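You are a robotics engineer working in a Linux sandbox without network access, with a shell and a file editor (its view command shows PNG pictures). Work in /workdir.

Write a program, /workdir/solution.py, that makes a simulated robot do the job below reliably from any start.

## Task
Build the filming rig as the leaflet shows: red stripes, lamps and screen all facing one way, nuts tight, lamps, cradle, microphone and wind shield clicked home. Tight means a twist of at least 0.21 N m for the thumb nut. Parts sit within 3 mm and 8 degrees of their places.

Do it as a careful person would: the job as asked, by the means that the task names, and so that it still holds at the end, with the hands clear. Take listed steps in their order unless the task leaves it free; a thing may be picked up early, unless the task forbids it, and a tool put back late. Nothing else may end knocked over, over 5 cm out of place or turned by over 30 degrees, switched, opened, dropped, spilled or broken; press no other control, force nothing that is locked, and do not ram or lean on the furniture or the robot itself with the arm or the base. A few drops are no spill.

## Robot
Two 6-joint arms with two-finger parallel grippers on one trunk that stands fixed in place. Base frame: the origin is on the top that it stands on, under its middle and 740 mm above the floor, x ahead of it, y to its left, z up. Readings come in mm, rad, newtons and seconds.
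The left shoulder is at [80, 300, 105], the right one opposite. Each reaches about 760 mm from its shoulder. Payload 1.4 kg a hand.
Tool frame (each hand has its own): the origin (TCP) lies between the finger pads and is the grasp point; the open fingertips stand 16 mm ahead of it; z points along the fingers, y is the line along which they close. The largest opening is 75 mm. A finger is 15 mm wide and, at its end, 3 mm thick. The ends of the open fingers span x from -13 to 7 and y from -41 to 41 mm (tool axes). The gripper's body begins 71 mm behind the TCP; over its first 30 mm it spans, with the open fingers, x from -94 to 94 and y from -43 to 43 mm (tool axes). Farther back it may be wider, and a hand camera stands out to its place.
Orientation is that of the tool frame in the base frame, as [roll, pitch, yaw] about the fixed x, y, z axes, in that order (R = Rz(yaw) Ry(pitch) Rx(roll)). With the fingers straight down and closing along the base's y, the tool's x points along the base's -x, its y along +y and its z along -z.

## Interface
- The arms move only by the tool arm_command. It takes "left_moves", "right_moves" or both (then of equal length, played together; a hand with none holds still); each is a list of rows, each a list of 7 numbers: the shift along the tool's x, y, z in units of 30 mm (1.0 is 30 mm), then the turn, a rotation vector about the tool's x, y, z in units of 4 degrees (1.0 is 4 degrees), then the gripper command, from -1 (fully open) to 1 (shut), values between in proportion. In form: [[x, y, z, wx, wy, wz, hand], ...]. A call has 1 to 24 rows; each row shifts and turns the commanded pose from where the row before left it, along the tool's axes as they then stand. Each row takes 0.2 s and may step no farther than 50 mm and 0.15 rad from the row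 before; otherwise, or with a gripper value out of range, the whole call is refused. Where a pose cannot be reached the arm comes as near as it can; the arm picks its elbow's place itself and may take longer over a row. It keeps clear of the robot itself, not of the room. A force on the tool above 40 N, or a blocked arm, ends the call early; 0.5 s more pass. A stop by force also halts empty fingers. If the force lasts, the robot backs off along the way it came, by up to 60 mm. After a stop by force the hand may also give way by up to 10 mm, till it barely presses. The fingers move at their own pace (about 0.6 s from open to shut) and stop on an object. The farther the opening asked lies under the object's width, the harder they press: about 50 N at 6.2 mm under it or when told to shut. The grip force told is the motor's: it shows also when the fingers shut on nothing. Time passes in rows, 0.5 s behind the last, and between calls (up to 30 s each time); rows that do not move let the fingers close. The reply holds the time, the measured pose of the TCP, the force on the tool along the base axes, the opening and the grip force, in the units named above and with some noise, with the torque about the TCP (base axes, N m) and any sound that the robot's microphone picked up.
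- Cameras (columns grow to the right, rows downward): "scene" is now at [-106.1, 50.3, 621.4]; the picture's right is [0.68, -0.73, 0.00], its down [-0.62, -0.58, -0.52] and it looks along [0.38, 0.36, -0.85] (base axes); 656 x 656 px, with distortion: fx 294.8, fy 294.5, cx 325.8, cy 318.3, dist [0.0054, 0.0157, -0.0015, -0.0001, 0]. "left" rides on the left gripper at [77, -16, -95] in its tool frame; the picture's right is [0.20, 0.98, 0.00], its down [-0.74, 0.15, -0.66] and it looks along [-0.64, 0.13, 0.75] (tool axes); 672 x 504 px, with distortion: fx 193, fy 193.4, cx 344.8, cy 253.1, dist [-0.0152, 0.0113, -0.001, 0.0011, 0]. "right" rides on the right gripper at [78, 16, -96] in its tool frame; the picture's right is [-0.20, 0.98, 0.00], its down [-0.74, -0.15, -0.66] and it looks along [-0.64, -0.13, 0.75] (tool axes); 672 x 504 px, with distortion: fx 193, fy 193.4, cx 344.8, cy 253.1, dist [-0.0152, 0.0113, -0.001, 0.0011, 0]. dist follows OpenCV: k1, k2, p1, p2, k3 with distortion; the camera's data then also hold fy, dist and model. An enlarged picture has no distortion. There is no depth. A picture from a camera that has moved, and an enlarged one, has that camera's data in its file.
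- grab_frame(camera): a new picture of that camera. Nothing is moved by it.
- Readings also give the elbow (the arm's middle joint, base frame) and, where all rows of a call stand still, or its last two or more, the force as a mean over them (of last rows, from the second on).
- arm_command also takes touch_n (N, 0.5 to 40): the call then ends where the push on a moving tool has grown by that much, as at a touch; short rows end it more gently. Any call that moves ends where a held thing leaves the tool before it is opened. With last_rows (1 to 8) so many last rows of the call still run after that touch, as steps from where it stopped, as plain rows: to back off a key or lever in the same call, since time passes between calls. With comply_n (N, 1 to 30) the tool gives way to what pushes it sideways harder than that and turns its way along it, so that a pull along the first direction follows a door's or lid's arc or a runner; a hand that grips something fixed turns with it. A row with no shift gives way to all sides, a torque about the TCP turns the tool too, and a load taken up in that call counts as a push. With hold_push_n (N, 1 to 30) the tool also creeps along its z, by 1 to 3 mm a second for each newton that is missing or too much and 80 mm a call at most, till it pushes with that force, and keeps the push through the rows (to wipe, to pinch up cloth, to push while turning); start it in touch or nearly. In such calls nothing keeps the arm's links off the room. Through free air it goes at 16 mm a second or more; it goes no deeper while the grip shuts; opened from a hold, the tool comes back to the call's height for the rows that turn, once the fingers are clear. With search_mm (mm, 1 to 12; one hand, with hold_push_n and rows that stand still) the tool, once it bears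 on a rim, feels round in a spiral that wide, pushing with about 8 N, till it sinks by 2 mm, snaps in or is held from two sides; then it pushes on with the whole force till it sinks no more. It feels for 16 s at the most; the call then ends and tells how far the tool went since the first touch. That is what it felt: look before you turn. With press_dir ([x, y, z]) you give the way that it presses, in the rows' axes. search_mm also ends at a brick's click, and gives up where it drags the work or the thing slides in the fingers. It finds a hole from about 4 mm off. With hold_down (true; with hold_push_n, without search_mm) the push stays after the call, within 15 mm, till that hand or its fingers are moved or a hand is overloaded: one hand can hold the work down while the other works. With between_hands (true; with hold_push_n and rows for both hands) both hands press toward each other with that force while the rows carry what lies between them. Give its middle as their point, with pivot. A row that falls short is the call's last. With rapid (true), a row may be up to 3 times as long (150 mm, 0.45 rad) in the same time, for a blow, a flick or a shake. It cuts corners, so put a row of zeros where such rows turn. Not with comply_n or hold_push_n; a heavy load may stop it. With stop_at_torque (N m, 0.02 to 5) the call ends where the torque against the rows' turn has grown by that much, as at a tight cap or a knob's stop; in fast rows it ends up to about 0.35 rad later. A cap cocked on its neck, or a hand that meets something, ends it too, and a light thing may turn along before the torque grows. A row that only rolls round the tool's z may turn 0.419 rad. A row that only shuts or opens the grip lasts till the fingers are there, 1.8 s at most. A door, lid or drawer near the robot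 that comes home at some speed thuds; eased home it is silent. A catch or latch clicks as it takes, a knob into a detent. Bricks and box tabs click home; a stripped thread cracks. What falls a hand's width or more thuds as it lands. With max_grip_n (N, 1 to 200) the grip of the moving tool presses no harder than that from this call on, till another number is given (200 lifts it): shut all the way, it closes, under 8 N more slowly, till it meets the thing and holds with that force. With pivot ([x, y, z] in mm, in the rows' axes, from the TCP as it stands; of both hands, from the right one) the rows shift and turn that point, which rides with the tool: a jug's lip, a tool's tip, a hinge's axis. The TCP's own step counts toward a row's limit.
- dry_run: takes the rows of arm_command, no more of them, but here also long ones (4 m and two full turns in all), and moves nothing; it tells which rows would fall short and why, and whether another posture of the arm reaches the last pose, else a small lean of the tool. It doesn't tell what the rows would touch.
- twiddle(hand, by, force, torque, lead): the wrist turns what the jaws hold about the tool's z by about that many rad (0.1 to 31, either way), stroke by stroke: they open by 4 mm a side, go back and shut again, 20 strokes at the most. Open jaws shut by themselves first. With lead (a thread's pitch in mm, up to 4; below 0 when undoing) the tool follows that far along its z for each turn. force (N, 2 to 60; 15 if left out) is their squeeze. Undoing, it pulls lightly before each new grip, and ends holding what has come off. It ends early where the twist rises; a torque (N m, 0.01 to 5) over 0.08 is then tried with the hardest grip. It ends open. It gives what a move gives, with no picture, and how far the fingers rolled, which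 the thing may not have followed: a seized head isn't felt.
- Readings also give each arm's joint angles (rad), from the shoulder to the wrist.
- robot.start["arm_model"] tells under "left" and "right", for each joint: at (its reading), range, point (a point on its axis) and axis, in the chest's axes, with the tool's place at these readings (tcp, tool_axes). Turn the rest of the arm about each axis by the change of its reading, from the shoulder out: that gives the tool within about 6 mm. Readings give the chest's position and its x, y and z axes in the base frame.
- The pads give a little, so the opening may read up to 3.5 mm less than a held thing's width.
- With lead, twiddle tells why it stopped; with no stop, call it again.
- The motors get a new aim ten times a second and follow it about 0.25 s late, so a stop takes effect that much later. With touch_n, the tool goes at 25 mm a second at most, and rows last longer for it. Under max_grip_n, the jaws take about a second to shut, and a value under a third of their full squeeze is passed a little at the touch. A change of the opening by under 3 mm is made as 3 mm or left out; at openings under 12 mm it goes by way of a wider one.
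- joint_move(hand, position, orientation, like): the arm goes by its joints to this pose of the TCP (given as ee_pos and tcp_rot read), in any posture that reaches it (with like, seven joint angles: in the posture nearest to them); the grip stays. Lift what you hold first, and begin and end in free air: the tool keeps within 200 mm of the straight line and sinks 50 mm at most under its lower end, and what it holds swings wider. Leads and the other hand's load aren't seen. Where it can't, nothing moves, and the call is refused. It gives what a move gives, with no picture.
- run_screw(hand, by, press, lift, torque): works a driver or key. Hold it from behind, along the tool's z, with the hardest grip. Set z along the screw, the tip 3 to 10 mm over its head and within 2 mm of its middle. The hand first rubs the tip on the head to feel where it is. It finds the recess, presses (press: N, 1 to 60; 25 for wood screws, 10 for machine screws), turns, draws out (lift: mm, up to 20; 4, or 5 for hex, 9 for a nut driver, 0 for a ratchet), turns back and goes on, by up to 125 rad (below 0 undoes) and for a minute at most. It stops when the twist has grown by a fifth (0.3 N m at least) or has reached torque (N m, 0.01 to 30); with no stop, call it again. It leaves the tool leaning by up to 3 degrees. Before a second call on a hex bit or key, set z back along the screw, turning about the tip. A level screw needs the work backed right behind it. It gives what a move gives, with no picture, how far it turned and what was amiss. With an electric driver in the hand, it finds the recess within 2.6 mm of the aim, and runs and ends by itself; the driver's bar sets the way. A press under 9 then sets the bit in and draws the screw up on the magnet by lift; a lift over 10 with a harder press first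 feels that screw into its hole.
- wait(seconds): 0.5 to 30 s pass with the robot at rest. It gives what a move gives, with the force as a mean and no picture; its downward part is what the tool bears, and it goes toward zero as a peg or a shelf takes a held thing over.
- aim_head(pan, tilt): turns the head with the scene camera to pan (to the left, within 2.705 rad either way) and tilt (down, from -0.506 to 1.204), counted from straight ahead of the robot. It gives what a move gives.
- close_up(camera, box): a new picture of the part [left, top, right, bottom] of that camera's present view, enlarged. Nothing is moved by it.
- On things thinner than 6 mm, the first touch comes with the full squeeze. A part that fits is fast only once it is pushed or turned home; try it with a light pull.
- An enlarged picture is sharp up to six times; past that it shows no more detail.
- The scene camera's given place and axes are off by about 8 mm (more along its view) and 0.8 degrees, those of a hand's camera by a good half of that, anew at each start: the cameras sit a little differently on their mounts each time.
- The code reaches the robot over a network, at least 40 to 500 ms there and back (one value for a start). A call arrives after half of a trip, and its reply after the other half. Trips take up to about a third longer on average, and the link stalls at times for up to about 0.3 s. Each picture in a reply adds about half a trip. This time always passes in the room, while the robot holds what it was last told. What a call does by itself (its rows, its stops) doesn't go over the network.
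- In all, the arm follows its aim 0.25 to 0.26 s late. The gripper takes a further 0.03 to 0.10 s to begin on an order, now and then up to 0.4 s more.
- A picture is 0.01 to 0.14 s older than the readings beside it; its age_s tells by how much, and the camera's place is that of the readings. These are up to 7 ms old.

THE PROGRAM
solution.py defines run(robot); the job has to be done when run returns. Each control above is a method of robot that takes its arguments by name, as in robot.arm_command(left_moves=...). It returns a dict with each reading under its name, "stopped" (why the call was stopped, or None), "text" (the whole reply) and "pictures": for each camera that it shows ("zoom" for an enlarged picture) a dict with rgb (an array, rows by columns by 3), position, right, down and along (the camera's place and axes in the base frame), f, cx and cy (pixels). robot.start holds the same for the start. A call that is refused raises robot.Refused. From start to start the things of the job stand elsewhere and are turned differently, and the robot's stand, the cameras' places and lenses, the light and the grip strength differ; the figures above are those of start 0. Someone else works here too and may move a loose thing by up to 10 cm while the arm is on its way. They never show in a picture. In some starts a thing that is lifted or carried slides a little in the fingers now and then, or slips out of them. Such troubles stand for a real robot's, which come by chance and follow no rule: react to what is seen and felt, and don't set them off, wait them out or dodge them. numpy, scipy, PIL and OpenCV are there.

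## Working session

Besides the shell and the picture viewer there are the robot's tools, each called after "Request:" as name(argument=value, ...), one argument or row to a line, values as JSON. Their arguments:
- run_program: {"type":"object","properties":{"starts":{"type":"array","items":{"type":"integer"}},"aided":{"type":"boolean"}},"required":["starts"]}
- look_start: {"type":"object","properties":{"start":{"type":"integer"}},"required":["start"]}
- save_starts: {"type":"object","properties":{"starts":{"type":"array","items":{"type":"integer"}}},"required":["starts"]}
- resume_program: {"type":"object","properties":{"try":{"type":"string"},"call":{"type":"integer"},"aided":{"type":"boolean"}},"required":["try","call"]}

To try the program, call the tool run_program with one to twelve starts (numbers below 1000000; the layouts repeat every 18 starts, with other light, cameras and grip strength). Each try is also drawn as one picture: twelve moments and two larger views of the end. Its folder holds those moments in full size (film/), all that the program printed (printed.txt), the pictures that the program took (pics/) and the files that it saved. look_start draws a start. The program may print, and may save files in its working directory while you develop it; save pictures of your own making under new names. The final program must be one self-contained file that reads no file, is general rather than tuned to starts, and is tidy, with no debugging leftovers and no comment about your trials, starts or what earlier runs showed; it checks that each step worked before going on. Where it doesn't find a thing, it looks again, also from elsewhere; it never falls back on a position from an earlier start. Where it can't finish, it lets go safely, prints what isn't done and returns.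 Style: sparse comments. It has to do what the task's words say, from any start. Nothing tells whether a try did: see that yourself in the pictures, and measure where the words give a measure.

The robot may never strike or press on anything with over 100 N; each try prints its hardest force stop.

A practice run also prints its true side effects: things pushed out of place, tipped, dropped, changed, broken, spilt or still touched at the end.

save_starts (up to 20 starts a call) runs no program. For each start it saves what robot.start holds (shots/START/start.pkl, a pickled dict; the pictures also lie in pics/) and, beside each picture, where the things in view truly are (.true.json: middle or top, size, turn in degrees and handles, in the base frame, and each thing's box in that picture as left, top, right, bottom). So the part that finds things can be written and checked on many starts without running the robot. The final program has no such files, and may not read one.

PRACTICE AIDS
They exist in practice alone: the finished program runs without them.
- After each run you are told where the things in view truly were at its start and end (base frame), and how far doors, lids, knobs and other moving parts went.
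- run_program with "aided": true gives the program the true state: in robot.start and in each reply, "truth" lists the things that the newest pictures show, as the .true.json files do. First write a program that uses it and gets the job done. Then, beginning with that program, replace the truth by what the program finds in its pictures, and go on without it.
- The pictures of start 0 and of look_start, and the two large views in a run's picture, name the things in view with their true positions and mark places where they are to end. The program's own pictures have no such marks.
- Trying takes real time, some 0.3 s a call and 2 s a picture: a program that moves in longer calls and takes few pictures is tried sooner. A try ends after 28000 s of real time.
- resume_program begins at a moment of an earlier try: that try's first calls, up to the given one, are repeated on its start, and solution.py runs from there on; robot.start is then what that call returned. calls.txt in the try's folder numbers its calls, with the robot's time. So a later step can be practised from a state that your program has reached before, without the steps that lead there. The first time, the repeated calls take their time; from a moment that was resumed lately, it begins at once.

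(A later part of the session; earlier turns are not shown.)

```bash
cd /workdir; cat src/10_math.py src/20_shape.py src/25_models.py
```

```text
"""Builds the filming rig, mostly with the left arm.

The arm's readings are only roughly true, so every part is found by fitting its edges to the hand
camera's pictures, and a held part is steered by where it is seen relative to its seat.
Lengths are in mm. In a part's frame x is its front, z is up and the origin is at its underside.
"""
from contextlib import contextmanager, suppress
from dataclasses import dataclass, replace
from functools import cache
from itertools import pairwise, product

import cv2
import numpy as np
from scipy.linalg import block_diag
from scipy.spatial import ConvexHull
from scipy.spatial.transform import Rotation

EX, EY, EZ = np.eye(3)
DEG = np.pi / 180
norm = np.linalg.norm


def unit(v):
    v = np.asarray(v, float)
    return v / np.maximum(norm(v, axis=-1, keepdims=True), 1e-9)


def rot(w):
    return cv2.Rodrigues(np.asarray(w, float))[0]


def rotvec(R):
    return Rotation.from_matrix(R).as_rotvec()


def frame(p=(0, 0, 0), R=None, yaw=0.0):
    T = np.eye(4)
    T[:3, :3] = rot(EZ * yaw * DEG) if R is None else R
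    T[:3, 3] = p
    return T


def inv(T):
    return frame(-T[:3, :3].T @ T[:3, 3], T[:3, :3].T)


def apply(T, points):
    return np.asarray(points, float) @ T[:3, :3].T + T[:3, 3]


def shifted(T, d):
    return frame(T[:3, 3] + d, T[:3, :3])


def twisted(T, twist, about):
    """T shifted by twist[:3] and turned by twist[3:] about a point, in base axes."""
    R = rot(twist[3:])
    return frame(about + R @ (T[:3, 3] - about) + twist[:3], R @ T[:3, :3])


def between(A, B):
    """The twist about A's origin that takes A to B."""
    return np.r_[B[:3, 3] - A[:3, 3], rotvec(B[:3, :3] @ A[:3, :3].T)]


def carrier(T):
    """Takes a twist in T's own frame to one about the base frame's origin."""
    R = T[:3, :3]
    return np.block([[R, np.cross(np.eye(3), T[:3, 3]) @ R], [np.zeros((3, 3)), R]])


def yaw_of(T):
    return np.arctan2(T[1, 0], T[0, 0]) / DEG


def lean_of(T):
    return np.arccos(np.clip(T[2, 2], -1, 1)) / DEG


def wrap(angle, period=360.0):
    return (angle + period / 2) % period - period / 2
PAINTS = ("any", "dark", "grey", "light", "red", "wood", "blue", "orange", "brass", "yellow", "pale yellow")


def polygon(r, z, sides):
    a = (np.arange(sides) + 0.5) * 2 * np.pi / sides
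    return np.c_[r * np.cos(a), r * np.sin(a), np.full(sides, z)]


class Shape:
    """Edges to look for, and convex solids that hide what is behind them."""

    def __init__(self, step=1.5, pitch=6.0):
        self.step, self.pitch = step, pitch
        self.rows, self.solids, self.barrels, self.domes = [], [], [], []
        self.corners, self.skin = np.zeros((0, 3)), np.zeros((0, 3))

    def edge(self, points, along, inward, face, other_face, paint):
        """inward points from the edge into the face; other_face is the neighbouring face's normal."""
        n = len(points)
        parts = [np.broadcast_to(np.asarray(v, float), (n, 3)) for v in (points, along, inward, face, other_face)]
        self.rows.append(np.c_[np.hstack(parts), np.full(n, PAINTS.index(paint)), np.full(n, len(self.rows))])

    def line(self, a, b, inward, face, other_face, paint):
        a, b = np.asarray(a, float), np.asarray(b, float)
        n = int(np.clip(norm(b - a) / self.step, 2, 90))
        points = a + np.outer((np.arange(n) + 1) / (n + 1), b - a)
        self.edge(points, unit(b - a), inward, face, other_face, paint)

    def solid(self, corners):
        corners = np.asarray(corners, float)
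        hull = ConvexHull(corners)
        self.solids.append((np.unique(hull.equations.round(5), axis=0), corners))
        self.corners = np.vstack([self.corners, corners])
        self.middle = (self.corners.min(0) + self.corners.max(0)) / 2
        points = []
        for a, b, c in corners[hull.simplices]:
            n = int(2 * max(norm(b - a), norm(c - a), norm(c - b)) / self.pitch) + 1
            i, j = np.triu_indices(n + 1)
            points.append(a + np.outer(i, b - a) / n + np.outer(n - j, c - a) / n)
        points = np.vstack(points)
        spaced = np.unique(np.floor(points / self.pitch), axis=0, return_index=True)[1]
        self.skin = np.vstack([self.skin, corners, points[spaced]])
        return self

    def box(self, x, y, z, paint=None, skip=()):
        """skip names faces ("x-") or edges ("x-z+") that show no edge."""
        span = np.array([x, y, z], float)
        self.solid([(a, b, c) for a in x for b in y for c in z])
        for i, j, k in ((0, 1, 2), (0, 2, 1), (1, 2, 0)) if paint else ():
            for si, sj in ((0, 0), (0, 1), (1, 0), (1, 1)):
                names = "xyz"[i] + "-+"[si], "xyz"[j] + "-+"[sj]
                if not {names[0], names[1], names[0] + names[1]} & set(skip):
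                    ends = np.zeros((2, 3))
                    ends[:, i], ends[:, j], ends[:, k] = span[i, si], span[j, sj], span[k]
                    ni, nj = np.eye(3)[i] * (2 * si - 1), np.eye(3)[j] * (2 * sj - 1)
                    self.line(ends[0], ends[1], -nj, ni, nj, paint)
        return self

    def patch(self, x, y, z, paint, face=EZ):
        """A flat rectangle; the coordinate along its face's normal is a single number."""
        span = np.array([np.broadcast_to(v, 2) for v in (x, y, z)], float)
        i, j = np.flatnonzero(span[:, 0] != span[:, 1])
        for u, v in ((i, j), (j, i)):
            for side in (0, 1):
                ends = span.T.copy()
                ends[:, u] = span[u, side]
                self.line(ends[0], ends[1], np.eye(3)[u] * (1 - 2 * side), face, face, paint)
        return self

    def circle(self, r, z, paint, at=(0, 0), face=EZ, rim=False):
        n = int(max(16, 2 * np.pi * r / self.step * 1.5)) // 4
        for quarter in range(4):
            a = (quarter + np.arange(n) / n) * np.pi / 2
            out = np.c_[np.cos(a), np.sin(a), 0 * a]
            self.edge(np.r_[at, z] + r * out, np.cross(EZ, out), -out, face, out if rim else face, paint)
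        return self

    def rim(self, r, z, paint, sides):
        """The upper edges of a prism."""
        ring = polygon(r, z, sides)
        for a, b in zip(ring, np.roll(ring, -1, 0)):
            out = unit((a + b) * (1, 1, 0))
            self.line(a, b, -out, EZ, out, paint)
        return self

    def cylinder(self, r, z, paint=None, at=(0, 0), rims=(0, 1), hides=True):
        a = np.arange(12) * np.pi / 6
        if hides:
            self.solid([(at[0] + r * c, at[1] + r * s, h) for c, s in zip(np.cos(a), np.sin(a)) for h in z])
        if paint:
            self.barrels.append((r, z, at, PAINTS.index(paint)))
            for end in rims:
                self.circle(r, z[end], paint, at, EZ * (2 * end - 1), rim=True)
        return self

    def dome(self, profile, paint, sides=48, squash=np.eye(3)):
        """A convex round body, given by (radius, height) pairs; only its outline is looked for."""
        self.domes.append((np.vstack([polygon(r, z, sides) for r, z in profile]) @ squash, PAINTS.index(paint)))
        return self.solid(np.vstack([polygon(r, z, 12) for r, z in profile]) @ squash)

    def outline(self, points, eye):
        middle = points.mean(0)
        p = (points - eye) @ np.linalg.svd([middle - eye])[2].T
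        ring = points[ConvexHull(p[:, 1:] / np.abs(p[:, :1])).vertices]
        sides = np.roll(ring, -1, 0) - ring
        ends = np.cumsum(norm(sides, axis=1))
        run = np.arange(0, ends[-1], self.step)
        i = np.searchsorted(ends, run)
        along = unit(sides[i])
        at = ring[i] + sides[i] - along * (ends[i] - run)[:, None]
        out = unit(np.cross(along, at - eye))
        out *= np.sign(((at - middle) * out).sum(1))[:, None]
        return at, along, out, np.floor(6 * run / ends[-1])

    def samples(self, eye):
        """Edge points that face the eye: point, tangent, way into the paint, outward normal, paint, edge."""
        t = np.vstack([np.zeros((0, 17)), *self.rows])
        ray = unit(eye - t[:, :3])
        first, second = (t[:, 9:12] * ray).sum(1), (t[:, 12:15] * ray).sum(1)
        flat = (t[:, 9:12] == t[:, 12:15]).all(1)
        inward = np.where(((second > first) & ~flat)[:, None], -t[:, 9:12], t[:, 6:9])
        sliver = (np.minimum(first, second) > 0) & (np.minimum(first, second) < 0.1)
        shown = (np.maximum(first, second) > 0.12) & ~sliver
        out = [np.c_[t[:, :6], inward, unit(t[:, 9:12] + t[:, 12:15]), t[:, 15:]][shown]]
        for k, (r, z, at, paint) in enumerate(self.barrels):
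            d = eye[:2] - at
            if norm(d) > 1.2 * r:
                n = int(max(3, (z[1] - z[0]) / self.step))
                for side in (0, 1):
                    a = np.arctan2(d[1], d[0]) + (2 * side - 1) * np.arccos(r / norm(d))
                    o = np.array([np.cos(a), np.sin(a), 0])
                    rows = np.tile(np.r_[np.r_[at, 0] + r * o, EZ, -o, o, paint, len(self.rows) + 2 * k + side], (n, 1))
                    rows[:, 2] = np.linspace(z[0], z[1], n + 2)[1:-1]
                    out.append(rows)
        for points, paint in self.domes:
            at, along, normal, sector = self.outline(points, eye)
            out.append(np.c_[at, along, -normal, normal, np.full(len(at), paint), 900 + sector])
        return np.vstack(out)

    def hides(self, points, eye, margin):
        """Which points lie behind this shape's solids, grown by the margin; all in its own frame."""
        hidden = np.zeros(len(points), bool)
        for planes, _ in self.solids:
            a = points @ planes[:, :3].T + planes[:, 3] - margin
            b = planes[:, :3] @ eye + planes[:, 3] - margin
            maybe = np.flatnonzero(~((a > 0) & (b > 0)).any(1) & ~hidden)
            a = a[maybe]
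            cut = a / np.where(np.abs(a - b) < 1e-9, 1e-9, a - b)
            hidden[maybe] = np.where(a > 0, cut, 0).max(1) < np.where(b > 0, cut, 1).min(1)
        return hidden

    def distance(self, points, most=30.0):
        """The least distance of some points from this shape's solids; below zero inside."""
        for planes, corners in self.solids:
            near = ((points > corners.min(0) - most) & (points < corners.max(0) + most)).all(1)
            if near.any():
                beyond = np.maximum(points[near] - corners.max(0), corners.min(0) - points[near]).clip(0)
                gap = (points[near] @ planes[:, :3].T + planes[:, 3]).max(1)
                most = min(most, np.where(gap > 0, np.maximum(gap, norm(beyond, axis=1)), gap).min())
        return most


POSTS = [(-40, -75), (-40, 75)]
SOCKET, BRACKET = (30, -50), (30, 45)


def both(half, middle=0.0):
    return middle - half, middle + half


def side(sign, a, b, middle=0.0):
    return sorted((middle + sign * a, middle + sign * b))


def base_shape():
    s = Shape().box(both(69.8), both(129.7), (0, 11.6), "grey").patch((58.7, 67.2), both(125.2), 12.6, "red")
    s.cylinder(11.9, (12, 25.7), at=SOCKET).circle(11.9, 25.7, "any", SOCKET).circle(6.3, 25.7, "any", SOCKET)
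    for post, k in zip(POSTS, (-1, 1)):
        s.cylinder(3.9, (12, 121), "any", post, rims=())
        s.box(both(19.5, BRACKET[0]), side(k, 27.2, 29.6, BRACKET[1]), (12, 17.2), "any", skip=("z-",))
        for j in (-1, 1):
            s.box(side(j, 17.1, 19.5, BRACKET[0]), side(k, 13.2, 27.2, BRACKET[1]), (12, 17.2), "any", skip=("z-",))
    return s


def tray_shape(slots, holes=()):
    s = Shape(pitch=20).box(both(85), both(95), (0, 19.8), "wood")
    for x, y, half_x, half_y in slots:
        s.patch(both(half_x, x), both(half_y, y), 20, "any")
    for x, y, r in holes:
        s.circle(r, 20, "any", (x, y))
    return s


def bar_shape():
    s = Shape().box(both(17.7), both(159.8), (0, 14), "any").patch((12.9, 17.5), both(155.2), 14, "red")
    for y in (-135, 0, 135):
        s.patch(both(6.4), both(6.4, y), 14, "any")
    return s.circle(4.4, 14, "any", (0, -75)).circle(4.4, 14, "any", (0, 75))


def lamp_shape():
    s = Shape().box(both(5.9), both(5.9), (0, 12), "dark", skip=("z+",)).box(both(9), both(9), (12, 22))
    s.box((-9.8, 9.8), both(26.8), (22.2, 71.8), "dark", skip=("x+y-", "x+y+", "x+z-"))
    s.box((-25.9, -9.8), both(21.3), (22.2, 61.9), "dark", skip=("x+",)).patch((-23.1, -9.8), both(18.5), 61.9, "dark")
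    s.box((9.8, 17.8), both(26.8), (22.2, 25), "dark", skip=("x-", "z+"))
    for k in (-1, 1):
        s.box((9.8, 17.8), side(k, 23.7, 26.8), (22.2, 71.8), "dark", skip=("x-",))
        s.box((14.9, 17.8), side(k, 20.5, 23.7), (25, 71.8), "dark", skip=("y" + "-+"[k > 0],))
    return s


def cradle_shape():
    s = Shape().box(both(5.9), both(5.9), (0, 12), "dark", skip=("z+",)).box(both(9.8), both(9.8), (12, 35.5), "dark")
    s.box(both(5.3), both(74.9), (36.5, 40)).box((5.3, 8.6), both(74.9), (36.5, 47), "dark")
    s.box((-8.6, -5.3), both(74.9), (36.5, 52), "dark").box((-8.6, -5.3), both(29.9), (52, 74), "dark", skip=("z-",))
    for k in (-1, 1):
        s.box(both(8.6), side(k, 74.9, 77.8), (36.5, 57.9), "dark")
    return s


def battery_shape():
    s = Shape().box(both(5.8), both(17.8), (0, 53.9), "blue")
    for k in (-1, 1):
        s.patch(k * 5.9, both(17.8), (43, 49), "any", k * EX).patch(both(5.8), k * 17.9, (43, 49), "any", k * EY)
    return s


def shield_shape(way=EY, width=33.6):
    """The foam, squashed along a way to a width."""
    profile = [(16.8, 0.2)] + [(8.9 + 8 * np.cos(a), 31.7 + 8 * np.sin(a)) for a in np.linspace(0, np.pi / 2, 7)]
    return Shape().dome(profile, "pale yellow", squash=np.eye(3) - max(0, 1 - width / 33.6) * np.outer(way, way))


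def finger_shape(k, mirror):
    """The finger on side k, in the tool's axes, with its pad in the plane y = 0."""
    s = Shape(pitch=4.0)
    middle = [(x, k * y, -10) for x in (-27, 6.5) for y in (0, 6)]
    s.solid(middle + [(x, k * y, z) for x, z in ((-8, 15), (0, 16), (6.5, 13)) for y in (0, 3)])
    s.solid(middle + [(x, k * y, z) for x in (-68, 6.5) for y in (0, 23) for z in (-52, -71)])
    for a, b, inward in np.multiply(FINGER_EDGES[k * mirror], (1, mirror, 1)):
        toward = unit((80, -17 * mirror, -94) - a)
        s.line(a, b, inward, toward, toward, "dark")
    return s


FINGER_EDGES = {
    -1: [((6.24, -2.42, 11.56), (6.21, -5.68, -6.8), (-0.5, 1.1, -0.7)),
         ((6.63, -5.41, -10.84), (5.23, -24.37, -53.93), (-0.5, 1.1, -0.7)),
         ((4.82, -24.94, -55.19), (5.56, -24.44, -61.73), (-0.5, 1.1, -0.7)),
         ((6.07, -24.03, -62.92), (5.78, -6.03, -62.74), (0.7, -0.2, 0.7)),
         ((-3.81, 0.94, 12.25), (-68.63, -2.99, -52.41), (-0.2, -1, 0)),
         ((5.56, -5.12, -62.35), (-27.12, -5.14, -62.27), (0.2, 1, 0))],
    1: [((6.82, 1.33, 11.16), (6.88, 5.85, -13.41), (-0.9, -0.8, -0.7)),
        ((7.19, 6.49, -16.2), (7.13, 20.81, -49.71), (-0.9, -0.8, -0.7)),
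        ((5.85, 22.39, -51.07), (6.03, 22.24, -68.43), (-0.9, -0.8, -0.7)),
        ((-7.63, -0.36, 13.77), (-53.76, 2.03, -39.75), (0.2, 1, 0)),
        ((3.94, -0.06, 14.89), (-5.44, 0.28, 15.58), (-0.5, 1.1, -0.7)),
        ((5.28, 21.89, -68.73), (5.81, -3.49, -69.04), (0.7, -0.2, 0.7))]}

SHAPES = {
    "base": base_shape(),
    "bar": bar_shape(),
    "lamp": lamp_shape(),
    "cradle": cradle_shape(),
    "battery": battery_shape(),
    "lamp tray": tray_shape([(x, y, *half) for x, *half in ((-50, 7.1, 7.1), (10, 7.1, 19.2), (60, 3, 24.2)) for y in (-48, 48)]),
    "phone tray": tray_shape([(-60, 0, 5.5, 74.7), (-5, 0, 7.1, 7.1)], [(55, -62, 7.2), (55, 0, 12.2), (55, 62, 12.2)]),
    "filter": Shape().box(both(1.7), both(22.8), (0, 61.9), "orange"),
    "phone": Shape().box(both(4.2), both(73.3), (0, 70.6), "any"),
    "tube": Shape().cylinder(10.85, (0, 80), "dark").circle(4.4, 80, "dark"),
    "microphone": Shape().cylinder(5.9, (0, 12), "any", rims=(0,)).cylinder(10.8, (12, 58), "any")
                         .cylinder(8.9, (58, 79.6), "grey", rims=(1,)),
    "shield": shield_shape(),
    "nut": Shape(1.0).cylinder(8, (0, 5)).dome([(14.5, 5), (15, 5.5), (15, 14.5), (14.5, 15)], "brass", 12)
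                     .rim(14.55, 15, "brass", 12).circle(4.5, 15, "any"),
    "remote": Shape().box(both(14.6), both(24.6), (0, 17.9), "light")
                     .circle(5.3, 18, "grey", (0, -11)).circle(5.3, 18, "grey", (0, 11)),
    **{f"{hand} finger {k}": finger_shape(k, mirror) for hand, mirror in (("left", 1), ("right", -1)) for k in (-1, 1)},
    "tool": Shape(pitch=9).box((-94, 7), both(46), (-104, -71)).cylinder(34, (-190, -104), at=(-44, 0)),
    "camera": Shape(pitch=5).box(both(14), both(14), (-22, 4)),
}
```

```bash
cd /workdir; cat src/30_vision.py src/40_arm.py src/50_world.py
```

```text
def ramp(x, lo, hi):
    return np.clip((x - lo) / (hi - lo), 0, 1)


def paint_match(rgb, paint):
    """How well colours, as fractions of the table's white, match a paint."""
    r, g, b = np.moveaxis(np.log(rgb + 0.03), -1, 0)
    level, warm, pink = (r + g + b) / 3, r - b, r - g
    if paint == "dark":
        return ramp(level, -0.55, -0.85) * ramp(np.abs(warm), 0.65, 0.4)
    if paint == "grey":
        return ramp(level, -0.15, -0.35) * ramp(np.abs(warm), 0.5, 0.3)
    if paint == "light":
        return ramp(level, -1.0, -0.6) * ramp(np.abs(warm), 0.4, 0.25)
    if paint == "red":
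        return ramp(pink, 0.25, 0.5) * ramp(g - b, 0.4, 0.25)
    if paint == "wood":
        return ramp(warm, 0.15, 0.3) * ramp(warm, 1.1, 0.85) * ramp(pink, 0.03, 0.1) * ramp(g - b, 0.03, 0.1)
    if paint == "blue":
        return ramp(warm, -0.1, -0.3)
    if paint == "orange":
        return ramp(warm, 0.65, 0.95) * ramp(g - b, 0.3, 0.5)
    if paint == "brass":
        return ramp(warm, 0.4, 0.65) * ramp(g - b, 0.2, 0.4) * ramp(pink, 0.08, 0.16)
    if paint == "yellow":
        return ramp(g - b, 0.5, 0.9) * ramp(pink, 0.3, 0.2)
    if paint == "pale yellow":
        return ramp(g - b, 0.02, 0.12) * ramp(pink, 0.4, 0.3)
    return np.ones_like(level)


def pose_of(picture):
    """A camera's pose as the readings have it: x right, y down, z along."""
    return frame(picture["position"], Rotation.from_matrix(np.c_[picture["right"], picture["down"], picture["along"]]).as_matrix())


class View:
    """A picture without distortion, its colours as fractions of white, seen by a camera at rest."""

    def __init__(self, picture, camera, white):
        rgb = np.ascontiguousarray(picture["rgb"])
        self.camera = camera
        self.f = np.array([picture["f"], picture.get("fy", picture["f"])])
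        self.c = np.array([picture["cx"], picture["cy"]])
        self.size = np.array(rgb.shape[1::-1])
        if picture.get("dist") is not None:
            K = np.array([[self.f[0], 0, self.c[0]], [0, self.f[1], self.c[1]], [0, 0, 1]])
            maps = cv2.initUndistortRectifyMap(K, np.asarray(picture["dist"], float), None, K, tuple(self.size), cv2.CV_32FC1)
            rgb = cv2.remap(rgb, *maps, cv2.INTER_CUBIC, borderValue=0)
            self.valid = cv2.remap(np.ones(rgb.shape[:2], np.uint8), *maps, cv2.INTER_NEAREST, borderValue=0)
        else:
            self.valid = np.ones(rgb.shape[:2], np.uint8)
        self.valid = cv2.erode(self.valid, np.ones((9, 9), np.uint8), borderValue=0)
        self.rgb = rgb / np.float32(white)

    @property
    def pose(self):
        return self.camera.pose

    def project(self, points):
        p = apply(inv(self.pose), points)
        return p[..., :2] / np.maximum(p[..., 2:], 1e-3) * self.f + self.c, p[..., 2]

    def inside(self, uv):
        col, row = np.clip(uv, 0, self.size - 1).astype(int).T
        return self.valid[row, col] > 0

    def rays(self, uv):
        d = (np.asarray(uv, float) - self.c) / self.f
        return np.concatenate([d, np.ones_like(d[..., :1])], -1) @ self.pose[:3, :3].T

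    def on_plane(self, uv, z):
        d = self.rays(uv)
        return self.pose[:3, 3] + d * ((z - self.pose[2, 3]) / d[..., 2:])


class Edges:
    """The visible edge points of some bodies in a view, and the picture's edges near them."""

    def __init__(self, view, bodies, blockers, most=700):
        eye = view.pose[:3, 3]
        parts = []
        for k, body in enumerate(bodies):
            s = body.shape.samples(apply(inv(body.pose), eye))
            R = body.pose[:3, :3]
            s = np.c_[apply(body.pose, s[:, :3]), s[:, 3:6] @ R.T, s[:, 6:9] @ R.T, s[:, 9:12] @ R.T,
                      s[:, 12], s[:, 13] + 1000 * k, np.full(len(s), k)]
            uv, depth = view.project(s[:, :3])
            keep = view.inside(uv) & (depth > 25)
            s, uv = s[keep], uv[keep]
            cell = np.floor(uv / 3) @ (1, 1000) + s[:, 13] * 1e6
            parts.append(s[np.sort(np.unique(cell, return_index=True)[1])])
        s = np.vstack(parts)
        hidden = np.zeros(len(s), bool)
        for other in blockers:
            T = inv(other.pose)
            own = np.array([b is other for b in bodies])[s[:, 14].astype(int)]
            for group, lift, margin in ((own, 0.3, -0.05), (~own, 1.2, 0.6)):
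                i = np.flatnonzero(group & ~hidden)
                hidden[i] = other.shape.hides(apply(T, s[i, :3] + lift * s[i, 9:12]), apply(T, eye), margin)
        s = s[~hidden]
        tangent = view.project(s[:, :3] + 0.1 * s[:, 3:6])[0] - view.project(s[:, :3])[0]
        s = s[norm(tangent, axis=1) * view.project(s[:, :3])[1] > 0.02 * view.f[0]]
        if len(s) > most:
            per_edge = np.unique(s[:, 13], return_inverse=True, return_counts=True)
            chance = per_edge[2][per_edge[1]] ** -0.5
            total = np.floor(np.cumsum(np.minimum(1, chance * most / chance.sum())))
            s = s[np.diff(total, prepend=0) > 0]
        self.view, self.points, self.paint, self.owner = view, s[:, :3], s[:, 12], s[:, 14].astype(int)
        self.edge = np.unique(s[:, 13], return_inverse=True)[1]
        self.uv, self.depth = view.project(self.points)
        self.tangent = unit(view.project(self.points + 0.1 * s[:, 3:6])[0] - self.uv)
        n = self.tangent[:, ::-1] * (1, -1)
        side = ((view.project(self.points + 0.1 * s[:, 6:9])[0] - self.uv) * n).sum(1)
        self.normal = n = n * np.where(side < 0, -1, 1)[:, None]
        slope = np.c_[n * view.f, -((self.uv - view.c) * n).sum(1)] / self.depth[:, None]
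        self.slope = slope @ view.pose[:3, :3].T

    def jacobian(self):
        return np.c_[self.slope, np.cross(self.points, self.slope)]

    def measure(self, reach, peaks=5):
        """Finds the strongest edges within reach (pixels) along each normal, with the right paint inside."""
        self.step = step = float(np.clip(np.median(reach) / 18, 0.8, 4))
        half = int(min(reach.max() / step, 60)) + 5
        s = np.arange(-half, half + 1) * step
        image = cv2.GaussianBlur(self.view.rgb, (0, 0), 0.6 * step + 0.2)
        profile = 0
        for t in (-2, -1, 0, 1, 2):
            at = (self.uv + t * max(1, step / 2) * self.tangent)[:, None] + s[:, None] * self.normal[:, None]
            profile = profile + cv2.remap(image, at.astype(np.float32), None, cv2.INTER_LINEAR, borderMode=cv2.BORDER_REPLICATE) / 5
        change = profile[:, 2:] - profile[:, :-2]
        grad = norm(change, axis=2)
        level = np.maximum(profile[:, 2:], profile[:, :-2]).mean(2) + 0.12
        a, b, c = grad[:, :-2], grad[:, 1:-1], grad[:, 2:]
        where = s[2:-2] + step * np.clip(0.5 * (a - c) / np.minimum(a - 2 * b + c, -1e-9), -0.5, 0.5)
        contrast = (b / level[:, 1:-1]) ** 2
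        strength = contrast / (contrast + 0.05 ** 2) * (b >= a) * (b > c) * (np.abs(where) < reach[:, None] + 2)
        for k in np.unique(self.paint).astype(int):
            rows = self.paint == k
            match = paint_match(profile[rows], PAINTS[k])
            inner = np.c_[match[:, 5:], match[:, -1]]
            strength[rows] *= 0.05 + 0.95 * np.maximum(match[:, 4:], inner)
        near = strength * (1 - 0.3 * np.abs(where) / (reach[:, None] + 2))
        best = np.argsort(-near, axis=1)[:, :peaks]
        self.where = np.take_along_axis(where, best, 1).astype(np.float32)
        self.strength = np.take_along_axis(strength, best, 1).astype(np.float32)

    def match(self, shift, width):
        """For rows of predicted shifts: each point's best nearby edge and how well it agrees."""
        agree = self.strength * np.exp(-0.5 * ((self.where - np.float32(shift)[..., None]) / np.float32(width)[:, None]) ** 2)
        best = agree.argmax(-1)
        return self.where[np.arange(len(self.uv)), best], agree.max(-1)


def pose_in(reply, side):
    return frame(reply[side + "_ee_pos"], Rotation.from_euler("xyz", reply[side + "_tcp_rot"]).as_matrix())


class Chain:
    """An arm's kinematics, for many postures at once."""
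    JOINTS = [0, 1, 3, 4, 5, 6]

    def __init__(self, start, side):
        model, chest = start["arm_model"][side], np.array(start["chest position"])
        self.mount = inv(pose_in(start, side)) @ pose_of(start["pictures"][side])
        self.at, self.range, point, axis = (np.array(model[key], float)[self.JOINTS]
                                            for key in ("at", "range", "point", "axis"))
        self.point, self.axis = point + chest, unit(axis)
        self.tool = frame(model["tcp"] + chest, Rotation.from_matrix(np.transpose(model["tool_axes"])).as_matrix())
        self.foot = self.point[0] * (1, 1, 0)
        self.range[2, 0] = 26 * DEG     # a straight elbow is hard to steer

    def forward(self, q):
        """The tool's pose, and a point on each joint's axis with its direction."""
        q = np.asarray(q, float)
        T = np.tile(np.eye(4), q.shape[:-1] + (1, 1))
        points, axes = [], []
        for i, (point, axis) in enumerate(zip(self.point, self.axis)):
            points.append(T[..., :3, :3] @ point + T[..., :3, 3])
            axes.append(T[..., :3, :3] @ axis)
            K, angle = np.cross(np.eye(3), axis), (q[..., i] - self.at[i])[..., None, None]
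            turn = np.tile(np.eye(4), q.shape[:-1] + (1, 1))
            turn[..., :3, :3] += np.sin(angle) * K + (1 - np.cos(angle)) * (K @ K)
            turn[..., :3, 3] = point - turn[..., :3, :3] @ point
            T = T @ turn
        return T @ self.tool, np.stack(points, -2), np.stack(axes, -2)

    def guess(self, goals):
        """Rough joint angles, with the elbow up."""
        wrist = goals[:, :3] @ (-44, 0, -165, 1) - self.foot
        bearing, reach = np.arctan2(wrist[:, 1], wrist[:, 0]), norm(wrist[:, :2], axis=1)
        roll = wrap(np.arctan2(-goals[:, 0, 1], goals[:, 1, 1]) - bearing, 2 * np.pi)
        tilt = np.arctan2((goals[:, :2, 2] * unit(wrist[:, :2])).sum(1), -goals[:, 2, 2])
        shoulder, elbow, mirror = (reach - 275) / 270, 1.85 - (reach - 285) / 240, np.sign(self.axis[0, 2])
        return np.c_[mirror * bearing, shoulder, elbow, np.pi - tilt - shoulder - elbow, 0 * roll + np.pi / 2, -mirror * roll]

    def solve(self, goals, seed=None, within=0.1):
        """Joint angles for each goal, whatever the joints' ranges; NaN where the arm is too short."""
        goals = np.reshape(goals, (-1, 4, 4))
        q = np.array(np.broadcast_to(self.guess(goals) if seed is None else seed, (len(goals), 6)))
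        for _ in range(25):
            T, points, axes = self.forward(q)
            miss = np.c_[goals[:, :3, 3] - T[:, :3, 3], 200 * rotvec(goals[:, :3, :3] @ T[:, :3, :3].swapaxes(1, 2))]
            if np.abs(miss).max() < 0.005:
                break
            J = np.concatenate([np.cross(axes, T[:, None, :3, 3] - points), 200 * axes], 2)
            step = np.linalg.solve(J @ J.swapaxes(1, 2) + 25 * np.eye(6), J @ miss[..., None])[..., 0]
            q += step / np.maximum(1, np.abs(step).max(1, keepdims=True) / 0.5)
            q[:, 2] = np.maximum(q[:, 2], 0.1)
        return np.where(np.abs(miss).max(1, keepdims=True) < within, q, np.nan)

    def room(self, q):
        """How far the joints are from their limits, in degrees; the elbow's count half."""
        room = np.minimum(q - self.range[:, 0], self.range[:, 1] - q) * (1, 1, 0.5, 1, 1, 1)
        return np.nan_to_num(room.min(-1), nan=-9) / DEG

    def load(self, q):
        """A rough measure of gravity's torque at each joint, in N m."""
        T, points, axes = self.forward(q)
        hand = T[..., :3, :3] @ (-40, 0, -110) + T[..., :3, 3]
        lumps = [(points[..., 1:3, :].mean(-2), 13, 1), (points[..., 2:4, :].mean(-2), 10, 2),
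                 (points[..., 4, :], 4.5, 3), (points[..., 5, :], 4, 4), (hand, 6, 5)]
        return sum((np.cross(at[..., None, :] - points, -EZ * weight / 1000) * axes).sum(-1) * (np.arange(6) <= joint)
                   for at, weight, joint in lumps)

    def self_gap(self, q):
        """How much room the camera and the gripper's body have from the arm's foot and upper arm."""
        T, points, _ = self.forward(q)
        marks = np.array([self.mount[:3, 3]] + [(x, y, -85) for x in (-85, -40, 0) for y in (-35, 35)])
        marks = marks @ T[..., :3, :3].swapaxes(-1, -2) + T[..., None, :3, 3]
        gaps = []
        for a, b, radius in ((points[..., 1:2, :], points[..., 2:3, :], (62,) + (76,) * 6),
                             (self.foot, self.foot + 105 * EZ, (83,) + (93,) * 6)):
            along = np.clip(((marks - a) * (b - a)).sum(-1) / ((b - a) ** 2).sum(-1), 0, 1)
            gaps.append((norm(marks - a - along[..., None] * (b - a), axis=-1) - radius).min(-1))
        return np.minimum(*gaps)


class Body:
    """A thing whose pose is known relative to its parent; local is None until it has been found."""

    def __init__(self, kind, slot, parent=None, local=None):
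        self.kind, self.shape, self.slot = kind, SHAPES[kind], slot
        self.parent, self.local, self.share, self.misses = parent, local, np.nan, 0
        self.astray = None      # where it was last seen, once it has fallen
        self.homes = []         # (parent, local) of its slot and its seat
        self.top = self.shape.corners[:, 2].max()

    @property
    def pose(self):
        return self.local if self.parent is None else self.parent.pose @ self.local

    @property
    def corners(self):
        return apply(self.pose, self.shape.corners)

    @property
    def middle(self):
        return apply(self.pose, self.shape.middle)

    @property
    def root(self):
        return self if self.parent is None else self.parent.root


class Limb:
    """Where an arm truly is: its readings, corrected by offsets, sag, a fading drift and a tilted stand."""
    DRIFT = np.array([0.15, 0.15, 0.15, 0.25, 0.25, 0.25]) * DEG

    def __init__(self, world, chain, side):
        self.side = side
        self.world, self.chain, self.q, self.errors = world, chain, chain.at, np.zeros((4, 6))
        later = bool(world.limbs)
        self.slot = world.grow(np.r_[np.array([3 * later, 3, 3, 3, 3, 3, 0, 0.2, 0.2, 1, 1, 0]) * DEG, self.DRIFT,
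                                     8 * later, 8 * later, 4, DEG, DEG, 0])
        world.limbs.append(self)
        self.tool = world.add("tool", local=self.tool_at(self.q))
        self.camera = world.add("camera", self.tool, chain.mount, 4.5, 0.3)
        self.fingers = [world.add(f"{side} finger {k}", self.tool, frame()) for k in (-1, 1)]

    def bend(self, q):
        return self.errors[0] + self.errors[1] * self.chain.load(q) + self.errors[2]

    def stand(self):
        return twisted(frame(), self.errors[3], self.chain.foot)

    def tool_at(self, q):
        return self.stand() @ self.chain.forward(q + self.bend(q))[0]

    def joints_for(self, poses, seed=None):
        """The joint readings at which the tool truly has these poses."""
        true = self.chain.solve(inv(self.stand()) @ np.reshape(poses, (-1, 4, 4)), seed)
        return true - self.bend(true - self.bend(true))

    def update(self, reading):
        q = self.chain.solve(reading, self.q, np.inf)[0]
        self.fade(np.exp(-norm(q - self.q) / 0.6))
        self.q, self.tool.local = q, self.tool_at(q)

    def fade(self, keep):
        cov, drift = self.world.cov, slice(self.slot.start + 12, self.slot.start + 18)
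        self.errors = self.errors * np.c_[[1, 1, keep, 1]]
        cov[drift] *= keep
        cov[:, drift] *= keep
        cov[drift, drift] += np.diag(self.DRIFT ** 2 * (1 - keep ** 2))

    def open_to(self, gap):
        for finger, sign in zip(self.fingers, (-1, 1)):
            finger.local = frame(EY * sign * gap / 2)

    def motion(self):
        _, points, axes = self.chain.forward(self.q + self.bend(self.q))
        joints = np.c_[np.cross(points, axes), axes].T
        return np.c_[joints, joints * self.chain.load(self.q), joints, carrier(frame(self.chain.foot))]


class World:
    """One Kalman filter over the arms' errors, the cameras' mounts and the poses of all things."""

    def __init__(self):
        self.cov, self.limbs, self.bodies = np.zeros((0, 0)), [], []

    def grow(self, sigma):
        self.cov = block_diag(self.cov, np.diag(np.square(sigma)))
        return slice(len(self.cov) - len(sigma), len(self.cov))

    def add(self, kind, parent=None, local=None, shift=0, turn=0):
        body = Body(kind, self.grow(np.zeros(6)), parent, local)
        self.bodies.append(body)
        self.loosen(body, shift, turn)
        return body

    def known(self):
        return [b for b in self.bodies if b.root.local is not None]

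    def things(self, but=None):
        """What is known to stand about, without the hands and their loads."""
        return [b for b in self.known() if b.root.kind != "tool" and b is not but]

    def family(self, body):
        return [body] + [b for child in self.bodies if child.parent is body for b in self.family(child)]

    def loosen(self, body, shift, turn, axes=None):
        """Adds doubt to a body's pose, in mm and degrees, in its own frame or in the given one."""
        root = np.diag(np.r_[np.broadcast_to(shift, 3), np.broadcast_to(turn, 3) * DEG])
        if axes is not None:
            root = carrier(inv(body.pose) @ axes) @ root
        self.cov[body.slot, body.slot] += root @ root.T

    def put(self, body, parent, local, shift, turn):
        """Forgets where a body was and sets it at a place."""
        body.parent, body.local = parent, local
        self.cov[body.slot], self.cov[:, body.slot] = 0, 0
        self.loosen(body, shift, turn)

    def attach(self, body, parent):
        """Hands a body over to another parent, with all that is known of its pose."""
        change = np.eye(len(self.cov))
        change[body.slot] = np.linalg.solve(carrier(body.pose), self.motion(body) - self.motion(parent))
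        body.local = body.pose if parent is None else inv(parent.pose) @ body.pose
        body.parent = parent
        self.cov = change @ self.cov @ change.T

    def motion(self, body):
        """How a body's twist about the base frame's origin follows from a change of the state."""
        G = np.zeros((6, len(self.cov)))
        while body is not None:
            G[:, body.slot] = carrier(body.pose)
            for limb in self.limbs:
                if body is limb.tool:
                    G[:, limb.slot] = limb.motion()
            body = body.parent
        return G

    def relative(self, body, other, point):
        """How a body shifts at a point, and turns, relative to another one as the state changes."""
        return carrier(frame(-np.asarray(point))) @ (self.motion(body) - self.motion(other))

    def nudge(self, change):
        for b in self.known():
            b.local = b.local @ frame(change[b.slot][:3], rot(change[b.slot][3:]))
        for limb in self.limbs:
            limb.errors = limb.errors + change[limb.slot].reshape(4, 6)
            limb.tool.local = limb.tool_at(limb.q)

    def measure(self, rows, miss, sigma):
        """Takes in that rows @ (change of state) is miss."""
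        gain = np.linalg.solve(rows @ self.cov @ rows.T + np.diag(np.square(sigma)), rows @ self.cov).T
        self.cov = self.cov - gain @ rows @ self.cov
        self.nudge(gain @ miss)

    def save(self):
        return self.cov.copy(), [limb.errors for limb in self.limbs], [(b.parent, b.local) for b in self.bodies]

    def restore(self, saved):
        self.cov = saved[0].copy()
        for limb, errors in zip(self.limbs, saved[1]):
            limb.errors = errors
        for b, (parent, local) in zip(self.bodies, saved[2]):
            b.parent, b.local = parent, local

    def ways(self, bodies, camera):
        """The few independent changes of state, one sigma each, that move these bodies in the picture."""
        sigma = np.sqrt(np.diag(self.cov).clip(1e-14))
        values, vectors = np.linalg.eigh(self.cov / np.outer(sigma, sigma))
        root = sigma[:, None] * vectors * np.sqrt(values.clip(0))
        moves = np.vstack([self.relative(b, camera, b.middle)
                           * np.repeat([1, np.ptp(b.shape.corners, axis=0).max() / 2], 3)[:, None] for b in bodies])
        _, size, directions = np.linalg.svd(moves @ root, full_matrices=False)
        return root @ directions[size > 0.03].T

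    def fit(self, view, bodies):
        """Fits bodies to a picture's edges; returns how much of their outlines was found, 0 to 1."""
        first, ways = self.save(), self.ways(bodies, view.camera)
        blockers = [b for b in self.known() if b is not view.camera and "finger" not in bodies[0].kind]
        z, scatter = np.zeros(ways.shape[1]), np.eye(ways.shape[1])
        rng = np.random.default_rng(0)
        for turn in range(5):
            e = Edges(view, bodies, blockers)
            if len(e.uv) < 12:
                self.restore(first)
                return np.nan
            moves = np.array([(self.motion(b) - self.motion(view.camera)) @ ways for b in bodies])
            J = np.einsum("ij,ijk->ik", e.jacobian(), moves[e.owner])
            sigma = norm(J @ scatter, axis=1)
            scale = view.f[0] / e.depth
            last = turn == 4 or turn > 0 and np.median(sigma / scale) < 0.7
            e.measure(3 * sigma + 2 + 0.5 * scale)
            fine = np.maximum(0.9 * e.step, 0.3 * scale)
            per_edge = np.bincount(e.edge)[e.edge]
            weight = 1 / ((0.5 * e.step) ** 2 + per_edge * (0.15 ** 2 + (0.15 * scale) ** 2))
            vote = per_edge ** -0.5

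            def score(dz, width):
                return e.match(dz @ J.T, width)[1] @ vote - 0.25 * ((z + dz) ** 2).sum(1)

            dz, tries = np.zeros((1, len(z))), int(np.clip(200 * np.median(sigma / scale), 700, 4000))
            for narrow in () if last else (1, 0.4):
                draws = narrow * rng.normal(size=(tries, len(z))) @ scatter.T + dz[rng.integers(len(dz), size=tries)]
                draws = np.vstack([dz, draws])
                dz = draws[np.argsort(-score(draws, fine + 0.25 * narrow * sigma))[:12]]
            dz = np.vstack([dz, np.zeros_like(z)])
            for loose in (0.3, 0.2, 0.12, 0.06, 0.03, 0, 0, 0):
                where, agree = e.match(dz @ J.T, fine + loose * sigma)
                w = agree * weight
                H = (J.T * w[:, None]) @ J + np.eye(len(z))
                dz = np.linalg.solve(H, ((w * where) @ J - z)[..., None])[..., 0]
            best = score(dz, fine).argmax()
            z, cov = z + dz[best], np.linalg.inv(H[best])
            scatter = np.linalg.cholesky(3 * cov + 0.25 ** (2 * turn + 2) * np.eye(len(z)))
            self.restore(first)
            self.nudge(ways @ z)
            if last:
                break
        self.cov = self.cov - ways @ (np.eye(len(z)) - cov) @ ways.T
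        return float(e.match(J @ dz[best], 1.3 * fine)[1] @ vote / vote.sum())
```

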